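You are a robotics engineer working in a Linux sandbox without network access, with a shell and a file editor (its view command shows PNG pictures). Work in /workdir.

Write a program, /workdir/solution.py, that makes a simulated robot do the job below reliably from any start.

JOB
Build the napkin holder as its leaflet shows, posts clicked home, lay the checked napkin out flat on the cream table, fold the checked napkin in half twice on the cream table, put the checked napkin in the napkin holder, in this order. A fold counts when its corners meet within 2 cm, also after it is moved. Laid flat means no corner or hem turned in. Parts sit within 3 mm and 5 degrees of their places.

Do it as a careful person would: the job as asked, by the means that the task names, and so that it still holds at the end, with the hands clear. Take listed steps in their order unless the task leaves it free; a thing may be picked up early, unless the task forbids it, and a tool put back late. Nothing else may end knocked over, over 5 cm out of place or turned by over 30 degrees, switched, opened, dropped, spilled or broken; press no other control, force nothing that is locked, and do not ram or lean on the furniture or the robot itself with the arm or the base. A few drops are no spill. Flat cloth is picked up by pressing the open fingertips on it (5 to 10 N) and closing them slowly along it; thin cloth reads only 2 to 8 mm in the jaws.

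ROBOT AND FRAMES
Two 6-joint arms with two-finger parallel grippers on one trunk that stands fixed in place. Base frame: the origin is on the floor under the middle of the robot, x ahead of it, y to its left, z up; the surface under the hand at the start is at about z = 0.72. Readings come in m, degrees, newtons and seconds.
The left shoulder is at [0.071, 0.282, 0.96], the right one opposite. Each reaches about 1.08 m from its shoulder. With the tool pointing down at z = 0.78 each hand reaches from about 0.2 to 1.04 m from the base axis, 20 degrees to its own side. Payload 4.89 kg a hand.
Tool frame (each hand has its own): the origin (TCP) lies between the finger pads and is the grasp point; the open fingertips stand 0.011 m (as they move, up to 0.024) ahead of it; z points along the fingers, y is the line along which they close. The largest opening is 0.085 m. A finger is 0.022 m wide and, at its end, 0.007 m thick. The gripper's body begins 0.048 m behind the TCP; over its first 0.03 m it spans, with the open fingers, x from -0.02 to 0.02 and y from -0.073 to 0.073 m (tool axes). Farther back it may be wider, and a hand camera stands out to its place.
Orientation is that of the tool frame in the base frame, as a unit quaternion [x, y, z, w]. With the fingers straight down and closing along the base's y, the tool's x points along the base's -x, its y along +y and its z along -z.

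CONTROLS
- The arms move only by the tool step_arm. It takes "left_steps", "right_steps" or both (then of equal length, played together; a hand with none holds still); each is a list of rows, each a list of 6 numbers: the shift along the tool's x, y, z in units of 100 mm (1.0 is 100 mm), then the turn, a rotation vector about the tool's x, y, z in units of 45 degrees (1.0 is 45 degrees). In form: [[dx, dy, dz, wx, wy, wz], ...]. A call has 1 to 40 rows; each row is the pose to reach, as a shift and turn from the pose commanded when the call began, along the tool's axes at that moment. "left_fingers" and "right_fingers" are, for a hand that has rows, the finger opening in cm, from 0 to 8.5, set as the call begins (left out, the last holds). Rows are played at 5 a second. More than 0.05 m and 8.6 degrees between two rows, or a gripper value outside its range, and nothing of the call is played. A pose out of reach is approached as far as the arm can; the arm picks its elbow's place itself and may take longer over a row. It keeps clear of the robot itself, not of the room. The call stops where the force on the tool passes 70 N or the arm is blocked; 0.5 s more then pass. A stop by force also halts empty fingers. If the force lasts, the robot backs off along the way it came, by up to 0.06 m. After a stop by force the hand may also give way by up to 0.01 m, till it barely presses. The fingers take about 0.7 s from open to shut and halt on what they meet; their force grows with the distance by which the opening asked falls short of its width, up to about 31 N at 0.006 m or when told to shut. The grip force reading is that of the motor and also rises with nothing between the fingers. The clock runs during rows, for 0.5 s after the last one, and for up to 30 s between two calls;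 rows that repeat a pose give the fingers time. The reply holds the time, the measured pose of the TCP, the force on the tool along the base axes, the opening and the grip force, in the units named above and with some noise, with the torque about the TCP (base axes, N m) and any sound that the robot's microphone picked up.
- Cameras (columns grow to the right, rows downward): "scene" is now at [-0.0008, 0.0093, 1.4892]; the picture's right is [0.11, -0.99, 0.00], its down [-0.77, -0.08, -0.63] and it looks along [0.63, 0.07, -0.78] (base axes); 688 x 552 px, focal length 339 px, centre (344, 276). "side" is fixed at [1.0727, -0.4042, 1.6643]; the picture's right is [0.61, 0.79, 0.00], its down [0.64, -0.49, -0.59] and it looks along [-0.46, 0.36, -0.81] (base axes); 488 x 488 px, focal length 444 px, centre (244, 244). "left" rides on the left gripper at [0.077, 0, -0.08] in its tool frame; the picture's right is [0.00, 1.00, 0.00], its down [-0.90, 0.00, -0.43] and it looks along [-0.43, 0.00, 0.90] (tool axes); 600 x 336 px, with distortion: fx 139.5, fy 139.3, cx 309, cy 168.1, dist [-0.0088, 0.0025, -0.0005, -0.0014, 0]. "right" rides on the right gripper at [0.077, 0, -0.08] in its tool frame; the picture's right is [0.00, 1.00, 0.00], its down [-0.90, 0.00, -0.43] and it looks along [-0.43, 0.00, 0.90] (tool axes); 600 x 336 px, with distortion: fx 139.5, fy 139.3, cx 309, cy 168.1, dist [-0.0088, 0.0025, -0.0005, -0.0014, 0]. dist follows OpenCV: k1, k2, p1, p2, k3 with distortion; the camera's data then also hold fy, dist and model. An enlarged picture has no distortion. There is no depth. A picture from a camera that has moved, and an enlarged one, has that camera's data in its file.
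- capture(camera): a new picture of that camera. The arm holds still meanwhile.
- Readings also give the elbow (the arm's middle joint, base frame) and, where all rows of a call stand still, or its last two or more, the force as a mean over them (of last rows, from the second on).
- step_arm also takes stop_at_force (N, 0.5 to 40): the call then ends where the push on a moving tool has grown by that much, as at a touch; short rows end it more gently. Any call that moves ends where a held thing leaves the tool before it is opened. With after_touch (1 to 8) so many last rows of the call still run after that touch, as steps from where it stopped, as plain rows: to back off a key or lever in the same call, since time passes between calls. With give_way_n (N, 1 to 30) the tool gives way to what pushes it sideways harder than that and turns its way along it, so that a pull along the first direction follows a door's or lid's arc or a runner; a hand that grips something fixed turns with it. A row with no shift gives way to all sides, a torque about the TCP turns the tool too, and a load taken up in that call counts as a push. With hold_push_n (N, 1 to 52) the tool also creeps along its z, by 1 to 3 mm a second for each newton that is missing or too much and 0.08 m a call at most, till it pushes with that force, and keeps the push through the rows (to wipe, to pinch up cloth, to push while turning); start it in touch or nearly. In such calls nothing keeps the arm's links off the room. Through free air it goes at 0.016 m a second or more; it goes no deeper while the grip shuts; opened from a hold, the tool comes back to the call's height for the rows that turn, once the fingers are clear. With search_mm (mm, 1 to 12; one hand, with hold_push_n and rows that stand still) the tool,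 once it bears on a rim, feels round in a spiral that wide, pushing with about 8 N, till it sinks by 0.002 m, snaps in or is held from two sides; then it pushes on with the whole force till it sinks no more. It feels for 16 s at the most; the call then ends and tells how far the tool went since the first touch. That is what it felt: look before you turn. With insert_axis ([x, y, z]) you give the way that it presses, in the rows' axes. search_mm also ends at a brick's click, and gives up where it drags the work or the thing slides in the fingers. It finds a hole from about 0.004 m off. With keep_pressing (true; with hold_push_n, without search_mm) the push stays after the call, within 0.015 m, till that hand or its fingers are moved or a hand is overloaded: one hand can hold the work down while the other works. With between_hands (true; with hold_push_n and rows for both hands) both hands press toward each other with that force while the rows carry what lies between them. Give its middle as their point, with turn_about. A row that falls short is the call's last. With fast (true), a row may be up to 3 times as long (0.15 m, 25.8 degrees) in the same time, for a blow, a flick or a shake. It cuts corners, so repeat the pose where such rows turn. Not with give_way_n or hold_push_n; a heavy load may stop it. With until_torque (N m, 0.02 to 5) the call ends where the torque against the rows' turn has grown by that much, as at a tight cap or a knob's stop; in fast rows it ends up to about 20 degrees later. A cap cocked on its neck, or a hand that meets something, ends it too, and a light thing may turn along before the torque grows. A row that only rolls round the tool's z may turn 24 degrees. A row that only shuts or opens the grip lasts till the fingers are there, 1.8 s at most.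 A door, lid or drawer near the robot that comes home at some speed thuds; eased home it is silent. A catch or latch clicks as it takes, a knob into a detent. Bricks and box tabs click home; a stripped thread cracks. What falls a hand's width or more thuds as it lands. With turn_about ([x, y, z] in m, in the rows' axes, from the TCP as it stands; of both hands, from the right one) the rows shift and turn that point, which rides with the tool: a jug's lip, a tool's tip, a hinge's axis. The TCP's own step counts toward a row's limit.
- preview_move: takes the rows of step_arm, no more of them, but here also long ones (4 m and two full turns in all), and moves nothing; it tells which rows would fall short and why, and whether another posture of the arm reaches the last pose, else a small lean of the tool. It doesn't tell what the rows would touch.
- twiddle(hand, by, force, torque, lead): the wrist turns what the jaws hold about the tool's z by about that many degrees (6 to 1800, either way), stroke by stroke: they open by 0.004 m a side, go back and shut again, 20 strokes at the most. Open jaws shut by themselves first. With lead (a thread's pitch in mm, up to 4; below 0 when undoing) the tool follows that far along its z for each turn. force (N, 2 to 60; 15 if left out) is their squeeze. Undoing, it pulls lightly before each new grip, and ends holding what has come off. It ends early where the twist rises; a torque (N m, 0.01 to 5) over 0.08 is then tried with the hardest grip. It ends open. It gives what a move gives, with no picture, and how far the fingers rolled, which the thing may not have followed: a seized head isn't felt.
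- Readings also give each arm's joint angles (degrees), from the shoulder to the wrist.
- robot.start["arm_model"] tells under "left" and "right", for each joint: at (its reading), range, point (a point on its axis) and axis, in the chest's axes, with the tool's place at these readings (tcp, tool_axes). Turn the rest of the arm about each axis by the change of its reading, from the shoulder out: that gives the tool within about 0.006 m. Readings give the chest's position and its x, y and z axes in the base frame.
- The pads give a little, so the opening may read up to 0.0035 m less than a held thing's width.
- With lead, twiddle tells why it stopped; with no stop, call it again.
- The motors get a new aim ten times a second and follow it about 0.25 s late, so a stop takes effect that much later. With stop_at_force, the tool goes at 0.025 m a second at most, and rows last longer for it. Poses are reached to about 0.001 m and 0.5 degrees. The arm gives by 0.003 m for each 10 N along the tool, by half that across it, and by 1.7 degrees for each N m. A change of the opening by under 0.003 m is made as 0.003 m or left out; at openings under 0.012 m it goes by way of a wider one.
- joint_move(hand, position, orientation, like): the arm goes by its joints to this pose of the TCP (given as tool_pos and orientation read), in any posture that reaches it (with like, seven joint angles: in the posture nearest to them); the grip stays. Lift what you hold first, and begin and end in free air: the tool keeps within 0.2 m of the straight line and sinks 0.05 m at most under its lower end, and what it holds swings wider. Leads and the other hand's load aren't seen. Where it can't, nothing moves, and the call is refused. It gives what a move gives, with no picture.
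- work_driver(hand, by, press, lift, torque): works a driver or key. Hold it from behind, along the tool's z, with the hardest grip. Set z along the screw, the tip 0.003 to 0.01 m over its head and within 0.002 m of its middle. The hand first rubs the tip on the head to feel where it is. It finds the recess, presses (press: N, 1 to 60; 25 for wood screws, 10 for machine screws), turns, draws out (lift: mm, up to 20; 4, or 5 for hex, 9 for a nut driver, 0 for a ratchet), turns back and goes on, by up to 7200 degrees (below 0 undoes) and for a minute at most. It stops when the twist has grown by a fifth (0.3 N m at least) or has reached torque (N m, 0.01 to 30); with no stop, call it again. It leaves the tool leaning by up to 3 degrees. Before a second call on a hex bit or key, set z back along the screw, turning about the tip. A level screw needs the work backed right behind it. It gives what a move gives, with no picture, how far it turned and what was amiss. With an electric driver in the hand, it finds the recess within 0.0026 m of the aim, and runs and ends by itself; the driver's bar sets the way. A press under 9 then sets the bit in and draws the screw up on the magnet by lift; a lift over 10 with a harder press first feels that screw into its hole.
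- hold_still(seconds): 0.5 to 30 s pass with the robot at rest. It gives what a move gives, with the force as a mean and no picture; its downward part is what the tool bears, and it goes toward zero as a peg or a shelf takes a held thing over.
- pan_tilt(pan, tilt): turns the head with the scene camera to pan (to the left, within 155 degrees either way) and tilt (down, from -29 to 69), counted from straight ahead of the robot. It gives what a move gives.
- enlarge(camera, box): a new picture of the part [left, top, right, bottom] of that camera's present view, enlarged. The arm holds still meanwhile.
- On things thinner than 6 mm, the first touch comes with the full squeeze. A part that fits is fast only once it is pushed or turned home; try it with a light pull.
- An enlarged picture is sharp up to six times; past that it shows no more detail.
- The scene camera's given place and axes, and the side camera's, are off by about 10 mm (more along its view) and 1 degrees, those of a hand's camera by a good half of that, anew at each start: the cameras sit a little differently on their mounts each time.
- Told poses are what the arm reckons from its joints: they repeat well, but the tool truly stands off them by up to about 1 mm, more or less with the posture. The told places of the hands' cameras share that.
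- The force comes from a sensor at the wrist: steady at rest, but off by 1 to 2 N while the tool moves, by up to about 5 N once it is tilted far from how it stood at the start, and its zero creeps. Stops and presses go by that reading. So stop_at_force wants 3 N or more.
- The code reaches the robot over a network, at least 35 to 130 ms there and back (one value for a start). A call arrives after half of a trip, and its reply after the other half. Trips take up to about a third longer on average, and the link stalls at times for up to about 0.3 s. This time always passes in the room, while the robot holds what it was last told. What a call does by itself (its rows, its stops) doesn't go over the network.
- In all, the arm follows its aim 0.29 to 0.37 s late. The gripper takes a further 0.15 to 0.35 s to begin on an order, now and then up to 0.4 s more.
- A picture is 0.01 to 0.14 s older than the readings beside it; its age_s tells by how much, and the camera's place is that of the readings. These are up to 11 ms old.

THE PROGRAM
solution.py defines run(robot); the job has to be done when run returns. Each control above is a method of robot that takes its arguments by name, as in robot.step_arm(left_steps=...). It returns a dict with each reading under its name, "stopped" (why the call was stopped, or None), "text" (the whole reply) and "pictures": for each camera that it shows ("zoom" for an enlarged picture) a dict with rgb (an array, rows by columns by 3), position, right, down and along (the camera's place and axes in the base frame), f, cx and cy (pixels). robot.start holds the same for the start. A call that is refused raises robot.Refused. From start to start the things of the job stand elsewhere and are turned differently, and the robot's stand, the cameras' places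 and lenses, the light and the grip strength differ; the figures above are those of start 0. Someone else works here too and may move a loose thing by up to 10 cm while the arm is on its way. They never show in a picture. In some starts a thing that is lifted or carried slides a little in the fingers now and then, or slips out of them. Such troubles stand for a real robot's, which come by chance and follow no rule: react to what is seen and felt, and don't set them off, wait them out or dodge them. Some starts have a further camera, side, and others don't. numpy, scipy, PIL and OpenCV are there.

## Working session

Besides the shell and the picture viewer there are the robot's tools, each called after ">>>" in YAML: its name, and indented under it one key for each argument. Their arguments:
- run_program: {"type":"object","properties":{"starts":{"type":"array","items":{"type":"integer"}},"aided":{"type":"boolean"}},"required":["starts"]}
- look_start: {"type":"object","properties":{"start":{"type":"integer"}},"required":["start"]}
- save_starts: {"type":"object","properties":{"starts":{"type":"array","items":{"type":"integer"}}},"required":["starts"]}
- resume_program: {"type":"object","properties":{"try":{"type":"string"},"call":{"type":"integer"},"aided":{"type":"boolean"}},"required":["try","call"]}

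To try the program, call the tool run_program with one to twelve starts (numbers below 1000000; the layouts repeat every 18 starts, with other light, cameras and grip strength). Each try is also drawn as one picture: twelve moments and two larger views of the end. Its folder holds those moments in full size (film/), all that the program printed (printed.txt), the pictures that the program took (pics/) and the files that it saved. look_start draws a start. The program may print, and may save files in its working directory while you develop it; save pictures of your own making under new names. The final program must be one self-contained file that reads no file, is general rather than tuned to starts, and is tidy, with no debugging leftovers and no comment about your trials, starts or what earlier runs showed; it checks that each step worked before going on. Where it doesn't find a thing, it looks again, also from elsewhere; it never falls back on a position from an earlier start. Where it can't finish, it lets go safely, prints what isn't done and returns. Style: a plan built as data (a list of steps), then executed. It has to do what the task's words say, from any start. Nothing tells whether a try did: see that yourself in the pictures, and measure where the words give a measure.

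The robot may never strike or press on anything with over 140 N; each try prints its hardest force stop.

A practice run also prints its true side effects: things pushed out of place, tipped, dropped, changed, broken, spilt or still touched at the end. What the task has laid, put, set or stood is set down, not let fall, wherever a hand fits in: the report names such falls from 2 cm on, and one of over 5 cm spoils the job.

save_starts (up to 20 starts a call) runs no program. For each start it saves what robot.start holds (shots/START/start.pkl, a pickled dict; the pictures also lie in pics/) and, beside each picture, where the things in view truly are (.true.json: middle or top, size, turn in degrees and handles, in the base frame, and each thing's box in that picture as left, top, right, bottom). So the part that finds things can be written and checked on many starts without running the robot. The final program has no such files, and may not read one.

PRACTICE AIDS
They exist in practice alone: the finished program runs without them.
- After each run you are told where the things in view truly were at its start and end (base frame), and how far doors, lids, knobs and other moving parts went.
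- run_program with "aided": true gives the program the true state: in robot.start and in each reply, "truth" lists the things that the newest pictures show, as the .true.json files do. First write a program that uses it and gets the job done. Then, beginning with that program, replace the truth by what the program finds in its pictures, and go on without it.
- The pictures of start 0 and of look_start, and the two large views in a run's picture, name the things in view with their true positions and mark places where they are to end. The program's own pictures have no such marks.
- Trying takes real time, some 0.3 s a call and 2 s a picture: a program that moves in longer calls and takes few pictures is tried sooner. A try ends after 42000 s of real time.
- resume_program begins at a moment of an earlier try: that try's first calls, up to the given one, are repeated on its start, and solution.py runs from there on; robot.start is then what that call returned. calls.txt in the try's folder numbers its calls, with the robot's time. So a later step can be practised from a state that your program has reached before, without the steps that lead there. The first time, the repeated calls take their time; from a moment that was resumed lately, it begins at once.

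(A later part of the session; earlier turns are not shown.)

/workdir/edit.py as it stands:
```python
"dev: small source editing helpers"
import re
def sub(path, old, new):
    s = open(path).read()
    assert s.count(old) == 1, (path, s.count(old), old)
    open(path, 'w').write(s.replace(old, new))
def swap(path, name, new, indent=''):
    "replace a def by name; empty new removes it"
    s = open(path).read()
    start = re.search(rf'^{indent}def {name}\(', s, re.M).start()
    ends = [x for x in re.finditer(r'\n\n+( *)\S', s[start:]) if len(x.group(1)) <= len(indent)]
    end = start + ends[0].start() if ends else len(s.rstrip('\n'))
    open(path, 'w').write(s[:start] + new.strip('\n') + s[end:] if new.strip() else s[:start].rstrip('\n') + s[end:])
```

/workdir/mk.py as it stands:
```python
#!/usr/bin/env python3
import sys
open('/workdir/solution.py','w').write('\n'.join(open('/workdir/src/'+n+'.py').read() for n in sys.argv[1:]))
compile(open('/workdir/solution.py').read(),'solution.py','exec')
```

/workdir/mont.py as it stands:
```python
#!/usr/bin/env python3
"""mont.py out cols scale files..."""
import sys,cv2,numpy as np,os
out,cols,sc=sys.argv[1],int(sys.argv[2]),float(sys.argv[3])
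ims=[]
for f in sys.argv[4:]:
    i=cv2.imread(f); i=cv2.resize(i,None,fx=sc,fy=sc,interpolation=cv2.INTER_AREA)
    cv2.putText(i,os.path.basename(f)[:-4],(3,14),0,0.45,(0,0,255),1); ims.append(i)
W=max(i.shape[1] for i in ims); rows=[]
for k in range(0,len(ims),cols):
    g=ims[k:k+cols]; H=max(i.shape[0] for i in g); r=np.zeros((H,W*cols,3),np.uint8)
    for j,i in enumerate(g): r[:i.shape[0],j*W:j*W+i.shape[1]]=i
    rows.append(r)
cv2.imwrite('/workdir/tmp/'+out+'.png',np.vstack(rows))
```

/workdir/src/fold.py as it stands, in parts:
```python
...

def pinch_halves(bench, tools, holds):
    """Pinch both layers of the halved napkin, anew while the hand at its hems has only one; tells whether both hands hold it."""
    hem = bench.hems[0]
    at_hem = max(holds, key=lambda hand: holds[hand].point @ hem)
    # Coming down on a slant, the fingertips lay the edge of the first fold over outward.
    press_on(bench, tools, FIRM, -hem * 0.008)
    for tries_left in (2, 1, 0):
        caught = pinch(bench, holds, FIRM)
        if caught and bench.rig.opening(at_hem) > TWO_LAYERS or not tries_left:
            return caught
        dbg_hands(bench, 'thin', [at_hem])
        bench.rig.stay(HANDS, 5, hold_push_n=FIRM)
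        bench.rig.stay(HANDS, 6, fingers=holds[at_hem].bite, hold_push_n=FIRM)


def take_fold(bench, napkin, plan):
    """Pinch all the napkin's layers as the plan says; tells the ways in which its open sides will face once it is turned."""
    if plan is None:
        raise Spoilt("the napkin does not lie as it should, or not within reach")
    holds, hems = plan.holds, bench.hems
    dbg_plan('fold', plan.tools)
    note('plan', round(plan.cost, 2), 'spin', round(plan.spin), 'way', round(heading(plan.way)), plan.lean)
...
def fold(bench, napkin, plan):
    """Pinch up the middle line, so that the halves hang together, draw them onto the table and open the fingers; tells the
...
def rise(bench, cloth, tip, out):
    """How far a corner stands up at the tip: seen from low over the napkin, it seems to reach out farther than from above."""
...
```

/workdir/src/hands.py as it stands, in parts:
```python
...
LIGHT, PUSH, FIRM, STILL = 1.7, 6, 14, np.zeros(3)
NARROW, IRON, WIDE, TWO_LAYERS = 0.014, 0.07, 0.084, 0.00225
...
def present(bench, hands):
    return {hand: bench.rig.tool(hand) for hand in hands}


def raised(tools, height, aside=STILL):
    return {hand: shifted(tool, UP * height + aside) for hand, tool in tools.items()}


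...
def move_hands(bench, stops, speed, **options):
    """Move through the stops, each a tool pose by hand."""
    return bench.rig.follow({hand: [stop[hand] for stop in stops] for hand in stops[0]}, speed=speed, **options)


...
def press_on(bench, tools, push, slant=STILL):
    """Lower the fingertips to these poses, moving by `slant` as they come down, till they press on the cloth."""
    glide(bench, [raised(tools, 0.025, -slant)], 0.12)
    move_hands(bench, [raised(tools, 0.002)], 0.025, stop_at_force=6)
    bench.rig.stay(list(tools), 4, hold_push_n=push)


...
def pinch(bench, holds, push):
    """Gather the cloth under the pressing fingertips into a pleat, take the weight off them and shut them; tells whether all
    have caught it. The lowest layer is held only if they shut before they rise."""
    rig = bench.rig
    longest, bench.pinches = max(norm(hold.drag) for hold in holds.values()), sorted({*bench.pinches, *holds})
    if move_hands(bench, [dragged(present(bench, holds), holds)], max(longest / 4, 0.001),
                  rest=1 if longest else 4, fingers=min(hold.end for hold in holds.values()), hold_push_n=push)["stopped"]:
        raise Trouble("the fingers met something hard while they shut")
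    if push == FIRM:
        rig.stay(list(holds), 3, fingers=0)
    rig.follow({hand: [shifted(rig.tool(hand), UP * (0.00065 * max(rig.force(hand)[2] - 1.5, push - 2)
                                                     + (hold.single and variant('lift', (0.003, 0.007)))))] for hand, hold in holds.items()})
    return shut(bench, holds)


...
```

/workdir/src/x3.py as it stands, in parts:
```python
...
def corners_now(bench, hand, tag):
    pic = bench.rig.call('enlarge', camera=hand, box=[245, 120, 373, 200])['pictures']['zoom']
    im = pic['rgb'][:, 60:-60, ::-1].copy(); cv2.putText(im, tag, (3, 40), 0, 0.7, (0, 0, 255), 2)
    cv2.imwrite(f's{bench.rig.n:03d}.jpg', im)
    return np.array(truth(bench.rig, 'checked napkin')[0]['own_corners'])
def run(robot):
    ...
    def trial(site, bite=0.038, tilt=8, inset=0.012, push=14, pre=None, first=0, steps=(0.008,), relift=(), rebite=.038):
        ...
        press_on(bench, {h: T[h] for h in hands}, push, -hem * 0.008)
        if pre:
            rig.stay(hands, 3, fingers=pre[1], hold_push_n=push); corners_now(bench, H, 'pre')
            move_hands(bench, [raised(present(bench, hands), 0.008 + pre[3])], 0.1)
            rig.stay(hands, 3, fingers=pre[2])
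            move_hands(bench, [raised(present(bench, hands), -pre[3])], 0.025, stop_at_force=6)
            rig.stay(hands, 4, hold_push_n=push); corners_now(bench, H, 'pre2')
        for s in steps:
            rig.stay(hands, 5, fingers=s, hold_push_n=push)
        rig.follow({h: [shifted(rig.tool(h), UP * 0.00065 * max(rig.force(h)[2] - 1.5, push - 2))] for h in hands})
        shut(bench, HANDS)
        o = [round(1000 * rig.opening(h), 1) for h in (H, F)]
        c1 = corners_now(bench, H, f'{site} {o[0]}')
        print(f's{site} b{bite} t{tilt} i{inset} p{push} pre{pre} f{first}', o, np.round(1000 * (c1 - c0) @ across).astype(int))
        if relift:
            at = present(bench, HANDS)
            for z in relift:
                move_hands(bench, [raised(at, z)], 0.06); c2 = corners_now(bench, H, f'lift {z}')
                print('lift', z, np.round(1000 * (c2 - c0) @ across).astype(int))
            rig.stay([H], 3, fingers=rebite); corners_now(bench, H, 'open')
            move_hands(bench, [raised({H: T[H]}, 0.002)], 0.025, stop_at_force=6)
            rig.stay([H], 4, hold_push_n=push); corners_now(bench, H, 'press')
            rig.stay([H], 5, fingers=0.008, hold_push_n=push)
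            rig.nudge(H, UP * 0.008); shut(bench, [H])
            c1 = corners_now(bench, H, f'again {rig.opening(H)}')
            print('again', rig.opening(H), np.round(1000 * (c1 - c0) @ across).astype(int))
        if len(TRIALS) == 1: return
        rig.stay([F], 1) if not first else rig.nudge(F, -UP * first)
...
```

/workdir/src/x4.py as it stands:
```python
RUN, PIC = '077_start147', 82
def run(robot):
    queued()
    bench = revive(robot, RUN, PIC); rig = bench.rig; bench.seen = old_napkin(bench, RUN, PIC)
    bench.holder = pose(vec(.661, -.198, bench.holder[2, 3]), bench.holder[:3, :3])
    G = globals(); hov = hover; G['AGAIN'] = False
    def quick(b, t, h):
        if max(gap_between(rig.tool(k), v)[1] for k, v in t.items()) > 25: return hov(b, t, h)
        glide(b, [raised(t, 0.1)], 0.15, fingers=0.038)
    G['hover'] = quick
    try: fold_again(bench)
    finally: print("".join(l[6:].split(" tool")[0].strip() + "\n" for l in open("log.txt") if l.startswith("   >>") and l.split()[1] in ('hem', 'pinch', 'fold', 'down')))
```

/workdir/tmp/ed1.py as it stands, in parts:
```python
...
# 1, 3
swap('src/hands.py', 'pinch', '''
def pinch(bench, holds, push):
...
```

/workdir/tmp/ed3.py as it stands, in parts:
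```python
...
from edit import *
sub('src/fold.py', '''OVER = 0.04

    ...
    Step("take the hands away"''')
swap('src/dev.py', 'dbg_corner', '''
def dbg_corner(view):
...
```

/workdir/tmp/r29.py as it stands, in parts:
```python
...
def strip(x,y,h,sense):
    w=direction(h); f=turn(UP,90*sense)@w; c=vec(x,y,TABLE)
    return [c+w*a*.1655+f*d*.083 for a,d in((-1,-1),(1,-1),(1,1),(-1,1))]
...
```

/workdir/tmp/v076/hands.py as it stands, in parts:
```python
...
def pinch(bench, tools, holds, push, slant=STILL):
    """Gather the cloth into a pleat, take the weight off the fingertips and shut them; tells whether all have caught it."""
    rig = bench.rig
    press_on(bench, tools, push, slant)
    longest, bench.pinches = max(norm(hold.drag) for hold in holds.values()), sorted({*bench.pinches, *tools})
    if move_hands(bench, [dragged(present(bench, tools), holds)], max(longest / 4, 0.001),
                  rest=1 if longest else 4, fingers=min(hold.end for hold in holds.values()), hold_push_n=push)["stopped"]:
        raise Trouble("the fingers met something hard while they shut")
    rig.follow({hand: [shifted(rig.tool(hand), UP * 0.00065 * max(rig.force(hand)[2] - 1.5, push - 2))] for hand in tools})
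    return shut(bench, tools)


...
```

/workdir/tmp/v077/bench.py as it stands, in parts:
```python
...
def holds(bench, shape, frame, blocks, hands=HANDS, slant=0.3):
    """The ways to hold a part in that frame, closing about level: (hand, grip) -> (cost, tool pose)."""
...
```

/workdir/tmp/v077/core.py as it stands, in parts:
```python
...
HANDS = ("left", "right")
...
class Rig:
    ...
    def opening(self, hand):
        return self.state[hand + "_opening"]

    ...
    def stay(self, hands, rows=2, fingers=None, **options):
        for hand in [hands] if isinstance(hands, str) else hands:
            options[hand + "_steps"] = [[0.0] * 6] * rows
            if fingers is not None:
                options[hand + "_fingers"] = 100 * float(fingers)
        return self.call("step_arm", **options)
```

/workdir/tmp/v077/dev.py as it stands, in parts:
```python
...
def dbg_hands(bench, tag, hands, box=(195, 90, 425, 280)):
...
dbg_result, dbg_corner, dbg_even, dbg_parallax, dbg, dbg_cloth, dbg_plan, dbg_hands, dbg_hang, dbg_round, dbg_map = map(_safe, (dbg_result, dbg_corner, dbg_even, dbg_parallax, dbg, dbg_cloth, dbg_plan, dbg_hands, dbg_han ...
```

View /workdir/tmp/x.png

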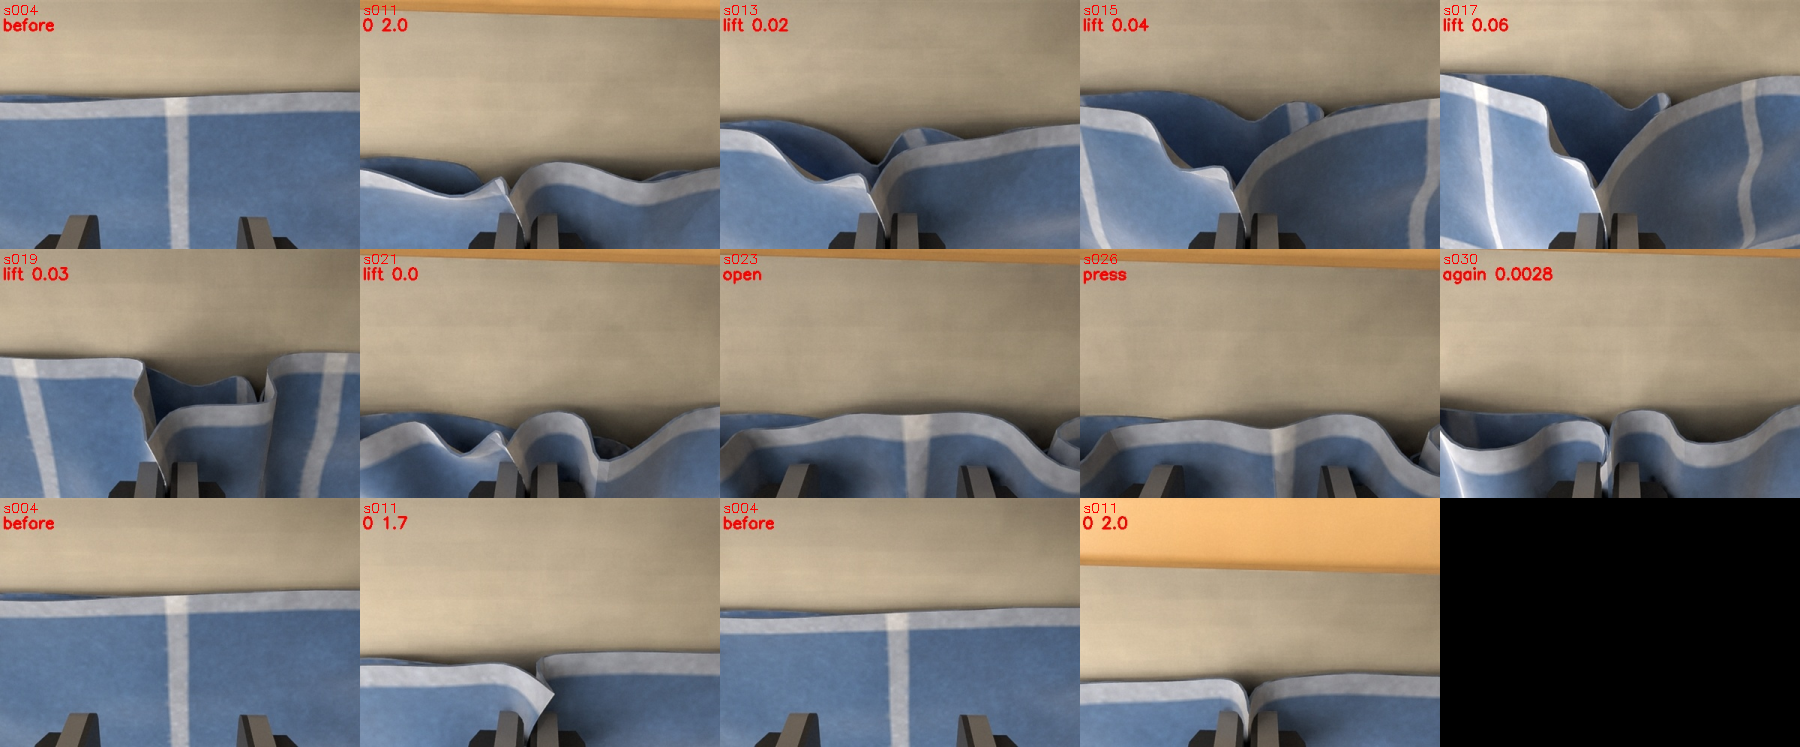

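```bash
cd /workdir; python3 - <<'E'
import edit
edit.sub('src/x3.py','box=[245, 120, 373, 200]','box=[269, 152, 349, 202]')
edit.sub('src/x3.py','''            rig.stay(hands, 5, fingers=s, hold_push_n=push)
''','''            rig.stay(hands, 5, fingers=s, hold_push_n=push); corners_now(bench, H, f'gap {rig.opening(H)}')
''')
edit.sub('src/x3.py','''            rig.stay([H], 3, fingers=rebite)''','''            if not rebite: return
            rig.stay([H], 3, fingers=rebite)''')
E
./mk.py core eye fit find outline bench build hands room flat fold dev rs x3; cat > tmp/queue.txt <<'E'
TRIALS=[dict(site=0,inset=.005,steps=(.028,.018,.012,.008),relift=(.003,.007,.012,.02),rebite=0)]
E
```

```text
(no output)
```

>>> resume_program:
  try: "077_start147"
  call: 552
  aided: true

```text
start 147: the program ran to its end; ended at 1179 s after 26 calls; force stops 0; side effects: nh napkin is still touched; picture: runs/087_start147/film.png
truly, at the start (base frame, m): oak slat middle [0.52, 0.038, 0.736], turned -88.0 degrees; oak slat middle [0.467, -0.04, 0.736], turned -101.0 degrees; oak slat middle [0.723, -0.295, 0.736], turned -153.0 degrees; oak slat middle [0.69, -0.176, 0.736], turned -1.0 degrees; grooved post middle [0.613, -0.126, 0.735], turned -56.0 degrees; grooved post middle [0.585, -0.239, 0.735], turned 72.0 degrees; grooved post middle [0.498, -0.293, 0.735], turned -146.0 degrees; grooved post middle [0.499, -0.213, 0.735], turned 42.0 degrees; checked napkin middle [0.726, 0.487, 0.744], its own corners [[0.68, 0.533, 0.721], [0.73, 0.402, 0.727], [0.808, 0.537, 0.731], [0.717, 0.624, 0.721]], 21% lying open; cream table top [0.785, -0.27, 0.72], turned -90.0 degrees; napkin holder top [0.69, 0.045, 0.732], turned -90.0 degrees; napkin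 holder middle [0.69, 0.045, 0.73], turned -90.0 degrees
truly, at the end (base frame, m): oak slat middle [0.663, -0.087, 0.76], turned 179.0 degrees; oak slat middle [0.659, -0.308, 0.76], turned -1.0 degrees; oak slat middle [0.771, -0.199, 0.76], turned -91.0 degrees; oak slat middle [0.552, -0.195, 0.76], turned -91.0 degrees; grooved post middle [0.553, -0.086, 0.756], turned 179.0 degrees; grooved post middle [0.769, -0.309, 0.756], turned 178.0 degrees; grooved post middle [0.773, -0.089, 0.756], turned 179.0 degrees; grooved post middle [0.549, -0.306, 0.756], turned -2.0 degrees; checked napkin middle [0.63, 0.057, 0.726], its own corners [[0.783, -0.014, 0.722], [0.789, -0.014, 0.721], [0.469, -0.011, 0.723], [0.487, -0.023, 0.721]], 45% lying open; cream table top [0.785, -0.27, 0.72], turned -90.0 degrees; napkin holder top [0.661, -0.198, 0.732], turned -91.0 degrees; napkin holder middle [0.661, -0.198, 0.73], turned -91.0 degrees; napkin holder leaflet middle [0.936, -0.062, 0.853], turned -89.0 degrees
TRIALS=[dict(site=0,inset=.005,steps=(.028,.018,.012,.008),relift=(.003,.007,.012,.02),rebite=0)]
s0 b0.038 t8 i0.005 p14 preNone f0 [2.0, 2.0] [-15  -5   7  17]
lift 0.003 [-15  -5   7  17]
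lift 0.007 [-15  -5   7  17]
lift 0.012 [-15  -5   7  17]
lift 0.02 [-17  -5   8  18]
```

```bash
cd /workdir; ./mont.py x 5 0.75 runs/087_*/s*.jpg
```

```text
(no output)
```

View /workdir/tmp/x.png

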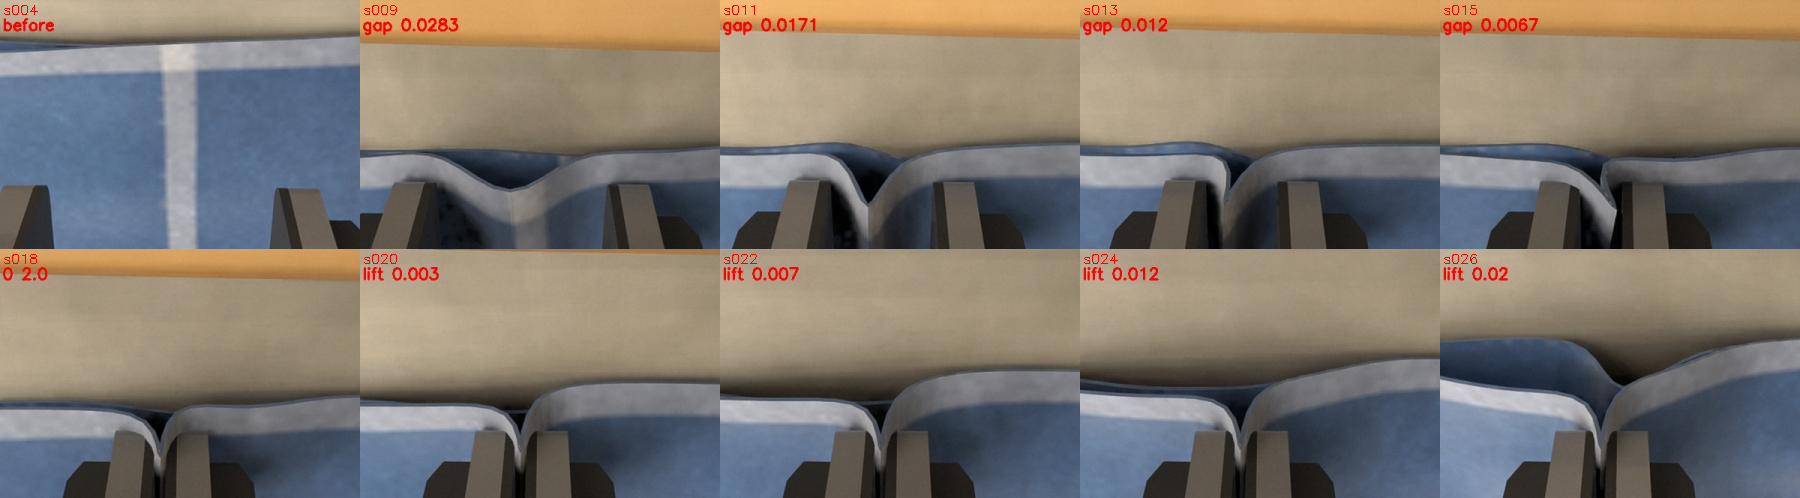

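```bash
cd /workdir; python3 - <<'E'
import edit
edit.swap('src/fold.py','pinch_halves','''def pinch_halves(bench, tools, holds):
    """Pinch both layers of the halved napkin; tells whether the hands hold them. A lower hem that has stayed flat springs up
    into a pleat when the upper one is lifted a little, and is then pinched with it."""
    hand = next(hand for hand, hold in holds.items() if hold.lean.any())
    # Coming down on a slant, the fingertips lay the edge of the first fold over outward.
    press_on(bench, tools, FIRM, -holds[hand].lean * 0.008)
    caught = pinch(bench, holds, FIRM)
    for bite in REBITES:
        if caught and bench.rig.opening(hand) < TWO_LAYERS:
            dbg_hands(bench, 'thin', [hand], ZOOM)
            down = present(bench, HANDS)
            move_hands(bench, [raised(down, RELIFT)], 0.06)
            dbg_hands(bench, 'up', [hand], ZOOM)
            bench.rig.stay(hand, 3, fingers=bite)
            dbg_hands(bench, 'open', [hand], ZOOM)
            move_hands(bench, [down], 0.04)
            bench.rig.stay(hand, 4, hold_push_n=PUSH)
            dbg_hands(bench, 'down', [hand], ZOOM)
            caught = pinch(bench, {hand: holds[hand]}, PUSH)
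    return caught and bench.rig.opening(hand) > TWO_LAYERS
''','')
edit.sub('src/hands.py','''    if push == FIRM:
        rig.stay(list(holds), 3, fingers=0)
''','')
edit.sub('src/hands.py','''    have caught it. The lowest layer is held only if they shut before they rise."""''','''    have caught it."""''')
open('src/dev.py','a').write('\nZOOM, REBITES, RELIFT = (259, 142, 359, 204), (0.026, 0.038), 0.022\n')
E
./mk.py core eye fit find outline bench build hands room flat fold dev rs x4; cat > tmp/queue.txt <<'E'
HEM=0.007
E
```

```text
(no output)
```

>>> resume_program:
  try: "077_start147"
  call: 552
  aided: true

```text
start 147: the program ran to its end; ended at 1209 s after 44 calls; force stops 0; side effects: nh napkin is still touched; picture: runs/088_start147/film.png
truly, at the start (base frame, m): oak slat middle [0.52, 0.038, 0.736], turned -88.0 degrees; oak slat middle [0.467, -0.04, 0.736], turned -101.0 degrees; oak slat middle [0.723, -0.295, 0.736], turned -153.0 degrees; oak slat middle [0.69, -0.176, 0.736], turned -1.0 degrees; grooved post middle [0.613, -0.126, 0.735], turned -56.0 degrees; grooved post middle [0.585, -0.239, 0.735], turned 72.0 degrees; grooved post middle [0.498, -0.293, 0.735], turned -146.0 degrees; grooved post middle [0.499, -0.213, 0.735], turned 42.0 degrees; checked napkin middle [0.726, 0.487, 0.744], its own corners [[0.68, 0.533, 0.721], [0.73, 0.402, 0.727], [0.808, 0.537, 0.731], [0.717, 0.624, 0.721]], 21% lying open; cream table top [0.785, -0.27, 0.72], turned -90.0 degrees; napkin holder top [0.69, 0.045, 0.732], turned -90.0 degrees; napkin holder middle [0.69, 0.045, 0.73], turned -90.0 degrees
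truly, at the end (base frame, m): oak slat middle [0.663, -0.087, 0.76], turned 179.0 degrees; oak slat middle [0.659, -0.308, 0.76], turned -1.0 degrees; oak slat middle [0.771, -0.199, 0.76], turned -91.0 degrees; oak slat middle [0.552, -0.195, 0.76], turned -91.0 degrees; grooved post middle [0.553, -0.086, 0.756], turned 179.0 degrees; grooved post middle [0.773, -0.089, 0.756], turned 179.0 degrees; grooved post middle [0.549, -0.306, 0.756], turned -2.0 degrees; checked napkin middle [0.622, 0.052, 0.725], its own corners [[0.574, -0.043, 0.723], [0.532, -0.016, 0.721], [0.537, -0.025, 0.724], [0.568, -0.03, 0.721]], 27% lying open; napkin holder top [0.661, -0.198, 0.732], turned -91.0 degrees; napkin holder middle [0.661, -0.198, 0.73], turned -91.0 degrees; napkin holder leaflet middle [0.936, -0.062, 0.853], turned -89.0 degrees
HEM=0.007
fold [('l', [0.631, 0.125], -90, 0), ('r', [0.631, -0.014], 90, 8)]
hem 0.008500000000000021 white
pinch [(0.002, 24.5), (0.002, 34.8)]
down o 0.026 [[785, -13, 1], [793, -11, 1], [470, -13, 3], [486, -22, 1]] d [8, 323, 18, 299, 315, 307]
pinch [(0.002, 34.9)]
down o 0.0384 [[769, -26, 1], [794, -7, 1], [479, -23, 3], [500, -36, 1]] d [31, 315, 25, 269, 290, 295]
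pinch [(0.0028, 20.7)]
down o 0.002 [[574, -43, 3], [532, -16, 1], [537, -25, 4], [568, -30, 1]] d [50, 11, 32, 14, 41, 39]
```

```bash
cd /workdir; ./mont.py x 5 0.75 runs/088_*/s*r_*.jpg
```

```text
(no output)
```

View /workdir/tmp/x.png

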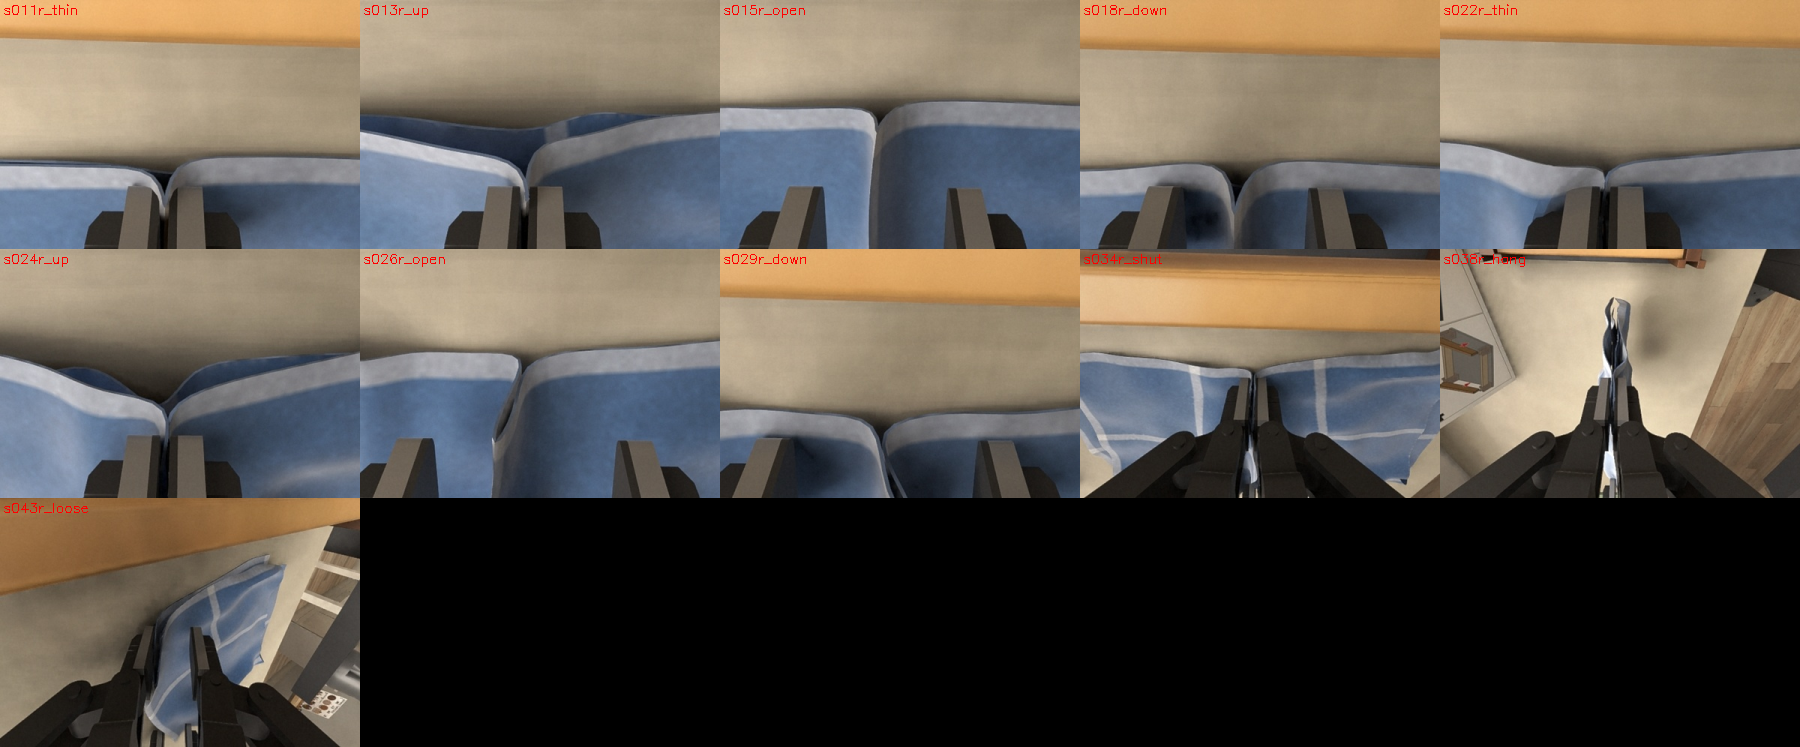

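```bash
cd /workdir; python3 - <<'E'
import edit
edit.swap('src/fold.py','pinch_halves','''def pinch_halves(bench, tools, holds):
    """Pinch both layers of the halved napkin; tells whether the hands hold them. While the lower hem stays flat, the fingers
    smooth the pleat out again and take a wider bite."""
    hand = next(hand for hand, hold in holds.items() if hold.lean.any())
    # Coming down on a slant, the fingertips lay the edge of the first fold over outward.
    press_on(bench, tools, FIRM, -holds[hand].lean * 0.008)
    for bite in REBITES:
        if bite:
            bench.rig.stay(HANDS, 5, hold_push_n=FIRM)
            bench.rig.stay(HANDS, 6, fingers=bite, hold_push_n=FIRM)
            dbg_hands(bench, 'open', [hand], ZOOM)
        if pinch(bench, holds, FIRM) and bench.rig.opening(hand) > TWO_LAYERS:
            dbg_hands(bench, 'thick', [hand], ZOOM)
            return True
        dbg_hands(bench, 'thin', [hand], ZOOM)
    return False
''','')
edit.sub('src/dev.py','(0.026, 0.038), 0.022','(0, 0.058, 0.058), 0.022')
edit.sub('src/x4.py',"'fold', 'down')","'thick', 'down')")
E
./mk.py core eye fit find outline bench build hands room flat fold dev rs x4; cat > tmp/queue.txt <<'E'
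HEM=0.007
HEM=0.009;REBITES=(0,.048,.048)
E
```

```text
(no output)
```

>>> resume_program:
  try: "077_start147"
  call: 552
  aided: true

```text
start 147: the program ran to its end; ended at 1209 s after 33 calls; force stops 0; side effects: nh napkin is still touched; picture: runs/089_start147/film.png
truly, at the start (base frame, m): oak slat middle [0.52, 0.038, 0.736], turned -88.0 degrees; oak slat middle [0.467, -0.04, 0.736], turned -101.0 degrees; oak slat middle [0.723, -0.295, 0.736], turned -153.0 degrees; oak slat middle [0.69, -0.176, 0.736], turned -1.0 degrees; grooved post middle [0.613, -0.126, 0.735], turned -56.0 degrees; grooved post middle [0.585, -0.239, 0.735], turned 72.0 degrees; grooved post middle [0.498, -0.293, 0.735], turned -146.0 degrees; grooved post middle [0.499, -0.213, 0.735], turned 42.0 degrees; checked napkin middle [0.726, 0.487, 0.744], its own corners [[0.68, 0.533, 0.721], [0.73, 0.402, 0.727], [0.808, 0.537, 0.731], [0.717, 0.624, 0.721]], 21% lying open; cream table top [0.785, -0.27, 0.72], turned -90.0 degrees; napkin holder top [0.69, 0.045, 0.732], turned -90.0 degrees; napkin holder middle [0.69, 0.045, 0.73], turned -90.0 degrees
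truly, at the end (base frame, m): oak slat middle [0.663, -0.087, 0.76], turned 179.0 degrees; oak slat middle [0.659, -0.308, 0.76], turned -1.0 degrees; oak slat middle [0.771, -0.199, 0.76], turned -91.0 degrees; oak slat middle [0.552, -0.195, 0.76], turned -91.0 degrees; grooved post middle [0.553, -0.086, 0.756], turned 179.0 degrees; grooved post middle [0.773, -0.089, 0.756], turned 179.0 degrees; grooved post middle [0.549, -0.306, 0.756], turned -2.0 degrees; checked napkin middle [0.611, 0.076, 0.727], its own corners [[0.557, -0.003, 0.735], [0.552, 0.091, 0.721], [0.513, 0.028, 0.723], [0.546, -0.012, 0.726]], 28% lying open; napkin holder top [0.661, -0.198, 0.732], turned -91.0 degrees; napkin holder middle [0.661, -0.198, 0.73], turned -91.0 degrees; napkin holder leaflet middle [0.936, -0.062, 0.853], turned -89.0 degrees
HEM=0.007
hem 0.008500000000000021 white
pinch [(0.002, 33.8), (0.002, 34.3)]
pinch [(0.0025, 34.8), (0.0095, 31.2)]
thick o 0.0095 [[775, -12, 2], [778, -14, 1], [486, -18, 3], [496, -22, 1]] d [4, 292, 11, 279, 289, 282]
down o 0.0025 [[558, -3, 15], [552, 91, 1], [513, 29, 3], [546, -12, 6]] d [95, 73, 53, 17, 57, 103]
```

>>> resume_program:
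  try: "077_start147"
  call: 552
  aided: true

```text
start 147: the program ran to its end; ended at 1210 s after 37 calls; force stops 0; side effects: nh napkin is still touched; picture: runs/090_start147/film.png
truly, at the start (base frame, m): oak slat middle [0.52, 0.038, 0.736], turned -88.0 degrees; oak slat middle [0.467, -0.04, 0.736], turned -101.0 degrees; oak slat middle [0.723, -0.295, 0.736], turned -153.0 degrees; oak slat middle [0.69, -0.176, 0.736], turned -1.0 degrees; grooved post middle [0.613, -0.126, 0.735], turned -56.0 degrees; grooved post middle [0.585, -0.239, 0.735], turned 72.0 degrees; grooved post middle [0.498, -0.293, 0.735], turned -146.0 degrees; grooved post middle [0.499, -0.213, 0.735], turned 42.0 degrees; checked napkin middle [0.726, 0.487, 0.744], its own corners [[0.68, 0.533, 0.721], [0.73, 0.402, 0.727], [0.808, 0.537, 0.731], [0.717, 0.624, 0.721]], 21% lying open; cream table top [0.785, -0.27, 0.72], turned -90.0 degrees; napkin holder top [0.69, 0.045, 0.732], turned -90.0 degrees; napkin holder middle [0.69, 0.045, 0.73], turned -90.0 degrees
truly, at the end (base frame, m): oak slat middle [0.663, -0.087, 0.76], turned 179.0 degrees; oak slat middle [0.659, -0.308, 0.76], turned -1.0 degrees; oak slat middle [0.771, -0.199, 0.76], turned -91.0 degrees; oak slat middle [0.552, -0.195, 0.76], turned -91.0 degrees; grooved post middle [0.553, -0.086, 0.756], turned 179.0 degrees; grooved post middle [0.773, -0.089, 0.756], turned 179.0 degrees; grooved post middle [0.549, -0.306, 0.756], turned -2.0 degrees; checked napkin middle [0.615, 0.057, 0.724], its own corners [[0.543, -0.022, 0.723], [0.534, -0.019, 0.724], [0.535, -0.019, 0.725], [0.539, -0.02, 0.725]], 25% lying open; napkin holder top [0.661, -0.198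, 0.732], turned -91.0 degrees; napkin holder middle [0.661, -0.198, 0.73], turned -91.0 degrees; napkin holder leaflet middle [0.936, -0.062, 0.853], turned -89.0 degrees
HEM=0.009;REBITES=(0,.048,.048)
hem 0.008500000000000021 white
pinch [(0.002, 23.8), (0.002, 35.0)]
pinch [(0.0017, 33.5), (0.002, 22.3)]
pinch [(0.002, 28.9), (0.0031, 33.6)]
thick o 0.0031 [[785, -13, 2], [788, -15, 1], [483, -20, 3], [491, -24, 1]] d [4, 305, 9, 294, 302, 297]
down o 0.002 [[544, -22, 3], [534, -19, 4], [535, -19, 5], [539, -20, 5]] d [10, 1, 4, 6, 10, 5]
```

```bash
cd /workdir; ./mont.py x 5 0.7 $(ls runs/089_*/s*r_*.jpg runs/090_*/s*r_*.jpg | grep -E "thin|thick|open")
```

```text
(no output)
```

View /workdir/tmp/x.png

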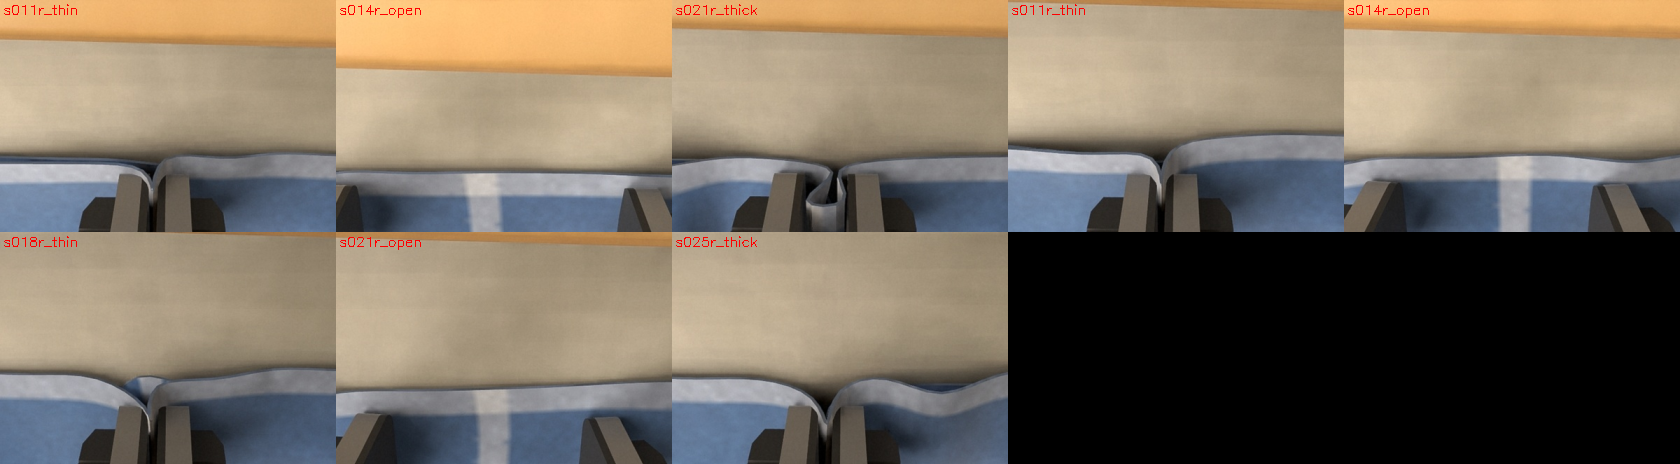

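```bash
cd /workdir; cat > tmp/f1.py <<'E'
import sys,re,glob
for run in sys.argv[1:]:
  for d in sorted(glob.glob(f'runs/{run}*')):
    on=False
    for l in open(d+'/log.txt'):
        if l.startswith('#'): continue
        l=l[6:].strip()
        if l.startswith('cloth'):
            dd=re.search(r'd=(\[.*?\]) z=(\[.*?\])',l)
            if on: print(d[-3:],last,'|',*row,'->',re.search(r'box=\S+',l)[0],dd and sorted(eval(dd[1]))[:2]); on=False
            last=re.search(r'a=\S+',l)[0]+' '+(str(eval(dd[1])[4]-eval(dd[1])[5])+' min %d z%d'%(min(eval(dd[1])),max(eval(dd[2]))) if dd else '')
        if l.startswith('STEP'): on=l.startswith('STEP fold the napkin in half') and 'again' not in l; row=[]
        if not on: continue
        if l.startswith('pinch'): row.append([round(1000*x[0],1) for x in eval(l[6:])])
        if l.startswith('fold'): row.append([t[3] for t in eval(l[5:])])
        if l.startswith('plan'): row.append(' '.join(l.split()[3:]))
        if l.startswith('centred'): row.append(l.split()[2][:6]+'/'+l.split()[3])
        if l.startswith('TROUBLE'): row.append('TROUBLE'); print(d[-3:],*row); on=False
E
python3 tmp/f1.py 076 077
```

```text
132 a=0.981 1 min 322 z9 | [0, 0] 1 way 90 35 0.0018/-0.4 -0.000/-0.4 [2.0, 2.0] -> box=0.338x0.170 [4, 4]
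133 a=0.993 -9 min 323 z1 | [0, 0] -7 way 90 35 -0.000/-0.34 0.0006/-0.34 [1.6, 2.0] -> box=0.340x0.168 [2, 11]
134 a=0.983 4 min 319 z7 | [0, 0] 6 way -90 35 0.0019/-0.44 -0.002/-0.44 [1.6, 1.6] -> box=0.338x0.169 [3, 4]
135 a=1.011 19 min 319 z11 | [0, 0] -2 way 90 35 0.0002/0.39 -0.000/0.39 [1.5, 1.5] -> box=0.339x0.169 [5, 19]
136 a=1.000 -15 min 324 z16 | [8, 28] -4 way -90 35 -0.005/0.41 -0.002/0.41 [2.0, 2.0] -> box=0.336x0.169 [4, 10]
136 a=0.984 0 min 317 z1 | [0, 0] -7 way 0 35 0.0006/0.41 -0.002/0.41 [2.0, 2.0] -> box=0.338x0.170 [6, 6]
137 a=0.999 11 min 324 z2 | [8, 28] 6 way 90 35 -0.005/0.39 0.0015/0.39 [1.9, 1.5] -> box=0.342x0.168 [9, 12]
138 a=0.990 25 min 317 z20 | [0, 15] 0 way 90 35 0.0035/-0.4 0.0056/-0.4 [2.1, 2.1] -> box=0.339x0.169 [5, 26]
140 a=1.001 -2 min 325 z13 | [0, 0] -6 way -90 35 0.0041/-0.29 0.0001/-0.29 [1.9, 1.9] -> box=0.342x0.168 [5, 12]
140 a=0.985 -9 min 322 z8 | [0, 0] -5 way -90 35 0.0002/-0.36 0.0009/-0.36 [1.9, 1.9] -> box=0.339x0.170 [4, 6]
141 a=1.003 -6 min 328 z2 | [15, 15] -2 way -90 35 -0.003/0.33 -0.002/0.33 [1.7, 2.1] -> box=0.338x0.169 [2, 2]
141 a=0.994 -12 min 324 z11 | [15, 15] 0 way 90 35 0.0019/-0.35 0.0023/-0.35 [2.1, 2.1] -> box=0.337x0.168 [2, 15]
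142 a=0.995 2 min 325 z6 | [0, 0] 2 way 90 35 0.0025/-0.39 -0.002/-0.39 [2.1, 2.1] -> box=0.336x0.169 [4, 11]
142 a=0.982 -13 min 320 z4 | [8, 8] 0 way 90 35 -0.004/0.35 0.0015/0.35 [2.1, 2.1] -> box=0.338x0.169 [9, 28]
143 a=1.005 7 min 325 z10 | [0, 0] 2 way -90 35 -0.004/0.34 -0.000/0.34 [1.9, 1.9] -> box=0.340x0.171 [9, 10]
144 a=0.994 -7 min 324 z9 | [0, 0] 0 way 90 35 0.0026/-0.34 0.0027/-0.34 [1.9, 1.9] -> box=0.338x0.170 [10, 21]
145 a=0.991 -13 min 324 z5 | [8, 8] 0 way 90 35 0.0028/-0.41 0.0003/-0.41 [2.1, 2.1] -> box=0.335x0.171 [9, 35]
146 a=0.986 3 min 325 z10 | [8, 8] -2 way 90 35 -0.000/-0.39 0.0037/-0.39 [2.0, 1.6] -> box=0.337x0.170 [3, 4]
147 a=1.017 4 min 327 z10 | [0, 0] 2 way 90 35 0.0007/-0.42 -0.002/-0.42 [2.0, 2.0] -> box=0.342x0.170 [9, 11]
148 a=1.013 10 min 323 z17 | [0, 0] -1 way -90 35 0.0004/0.35 -0.003/0.35 [1.9, 1.9] -> box=0.341x0.170 [8, 25]
149 a=0.994 -23 min 321 z5 | [0, 0] -4 way 90 35 0.0045/-0.43 0.0047/-0.43 [2.0, 2.0] -> box=0.340x0.170 [9, 12]
149 a=0.987 16 min 328 z8 | [0, 15] 4 way 90 35 0.0025/-0.34 -0.002/-0.34 [2.0, 1.5] -> box=0.339x0.169 [11, 14]
150 a=1.000 -10 min 315 z15 | [0, 0] -2 way 90 35 -0.002/0.39 -0.000/0.39 [2.0, 2.0] -> box=0.337x0.169 [6, 16]
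151 a=0.998 -2 min 321 z16 | [0, 0] 2 way 90 35 0.0002/-0.41 0.0012/-0.41 [1.5, 1.9] -> box=0.344x0.187 [18, 52]
151 a=1.017 7 min 323 z13 | [0, 0] 3 way 90 35 -0.000/0.4 8.1327/0.4 [1.9, 1.9] -> box=0.339x0.171 [8, 16]
152 a=0.994 -10 min 326 z3 | [0, 0] -1 way 90 35 -0.004/0.37 0.0004/0.37 [2.0, 2.0] -> box=0.339x0.168 [9, 11]
152 a=0.985 4 min 320 z4 | [0, 0] 1 way 90 35 0.0016/0.38 -0.001/0.38 [2.0, 2.0] -> box=0.338x0.168 [3, 5]
153 [0, 0] -2 way 90 35 -6.080/-0.3 0.0010/-0.3 [0.0, 2.1] TROUBLE
153 a=0.999 -8 min 323 z9 | -> box=0.339x0.327 [306, 325]
153 a=0.989 -1 min 324 z10 | [0, 0] -4 way 90 35 -0.001/-0.33 0.0024/-0.33 [2.1, 2.1] -> box=0.338x0.168 [1, 6]
153 a=1.010 29 min 304 z10 | [0, 0] -4 way 90 35 0.0032/-0.38 0.0004/-0.38 [1.5, 1.5] -> box=0.337x0.170 [8, 17]
154 a=1.018 -7 min 327 z8 | [15, 15] -4 way 90 35 0.0016/-0.47 0.0013/-0.47 [1.9, 1.6] -> box=0.340x0.170 [5, 6]
155 a=0.984 20 min 320 z4 | [15, 15] 1 way 90 35 -0.005/0.43 -0.003/0.43 [2.0, 2.0] -> box=0.342x0.171 [9, 11]
155 a=0.997 5 min 319 z10 | [8, 8] -2 way 90 35 0.0016/-0.4 0.0075/-0.4 [2.0, 2.0] -> box=0.337x0.170 [3, 6]
```

```bash
cd /workdir; for d in runs/076_*; do echo -n "${d: -3} "; grep -E ">> in o" $d/log.txt | awk 'NR%2==1' | sed -E 's/.* d (\[[^]]*\]).*/\1/' | tr '\n' ' '; echo; done; python3 tmp/fs.py 076 | grep -A4 -E "(132|133|138|141|142) half again" | grep -v loose | cut -c1-100
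```

```text
132 [4, 21, 30, 10, 25, 13] 
133 [10, 5, 24, 31, 8, 22] 
134 [23, 2, 17, 6, 21, 19] 
135 [13, 229, 130, 120, 236, 113] 
136 [3, 79, 10, 73, 79, 74] [5, 15, 9, 7, 16, 8] 
137 [9, 124, 5, 125, 121, 128] 
138 [25, 26, 7, 4, 6, 24] 
139 
140 [13, 121, 52, 135, 120, 135] [1, 154, 65, 140, 154, 140] 
141 [4, 10, 12, 5, 12, 6] [7, 15, 16, 6, 18, 8] 
142 [4, 7, 7, 16, 10, 13] [6, 9, 9, 17, 14, 11] 
143 [62, 23, 95, 12, 83, 74] 
076_start132 half again
   shut #507  (-151   -2   1) (-150   -5   1) ( 150    3   4) ( 152    3   1)
   hang #511  (   4  -83  33) (  -1  -87  38) (  27  -82  40) (   9  -76  38)
   down #514  (-165  -80   1) (-163  -83   1) (-145  -79   1) (-159  -67   2)
--
076_start133 half again
   shut #509  (-142  -10   1) (-152   -4   2) ( 144    6   7) ( 150    7   7)
   hang #513  (  -4  -91  47) ( -24  -83  43) (   9  -84  38) (  13  -74  22)
   down #516  (-147  -94   3) (-155  -88   6) (-153  -88   1) (-171  -78   1)
--
076_start138 half again
   shut #648  (-156   -5   1) (-139    0  20) ( 150    2   2) ( 146    2   1)
   hang #652  (  10  -85  36) ( -18  -88  56) (  24  -81  37) (  10  -77  39)
   down #655  (-160  -88   1) (-146  -81  22) (-149  -83   1) (-151  -77   2)
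--
076_start141 half again
   shut #519  (-152   -2   6) ( 151    3   6) ( 150    0   7) (-150   -1   6)
   hang #523  (  -8   76  35) (  11   76  35) (  16   70  37) (  -8   73  37)
   down #526  (-161   78   3) (-160   73   1) (-150   72   1) (-159   73   4)
--
076_start141 half again
   shut #816  ( 150    1   2) (-154   -3   1) (-146    3  12) ( 150   -1   3)
   hang #820  (  11  -81  35) (  -3  -87  35) ( -14  -82  44) (  18  -83  38)
   down #823  (-151  -86   1) (-155  -90   8) (-149  -82  19) (-146  -88   1)
--
076_start142 half again
   shut #468  ( 151    1   4) ( 151    3   1) (-150   -4   6) (-153    1  14)
   hang #472  (  25  -72  35) (  19  -66  36) ( -10  -70  37) ( -13  -68  36)
   down #475  (-160  -77   1) (-162  -73   1) (-162  -78   9) (-164  -74  14)
--
076_start142 half again
   shut #768  ( 147   -2  11) ( 150   -6   1) (-148   16  18) (-149   -8  30)
   hang #772  (  20  -74  41) (  13  -75  36) ( -16  -61  45) ( -18  -83  36)
   down #775  (-157  -79   1) (-162  -77   7) (-153  -55  21) (-164  -79  30)
```

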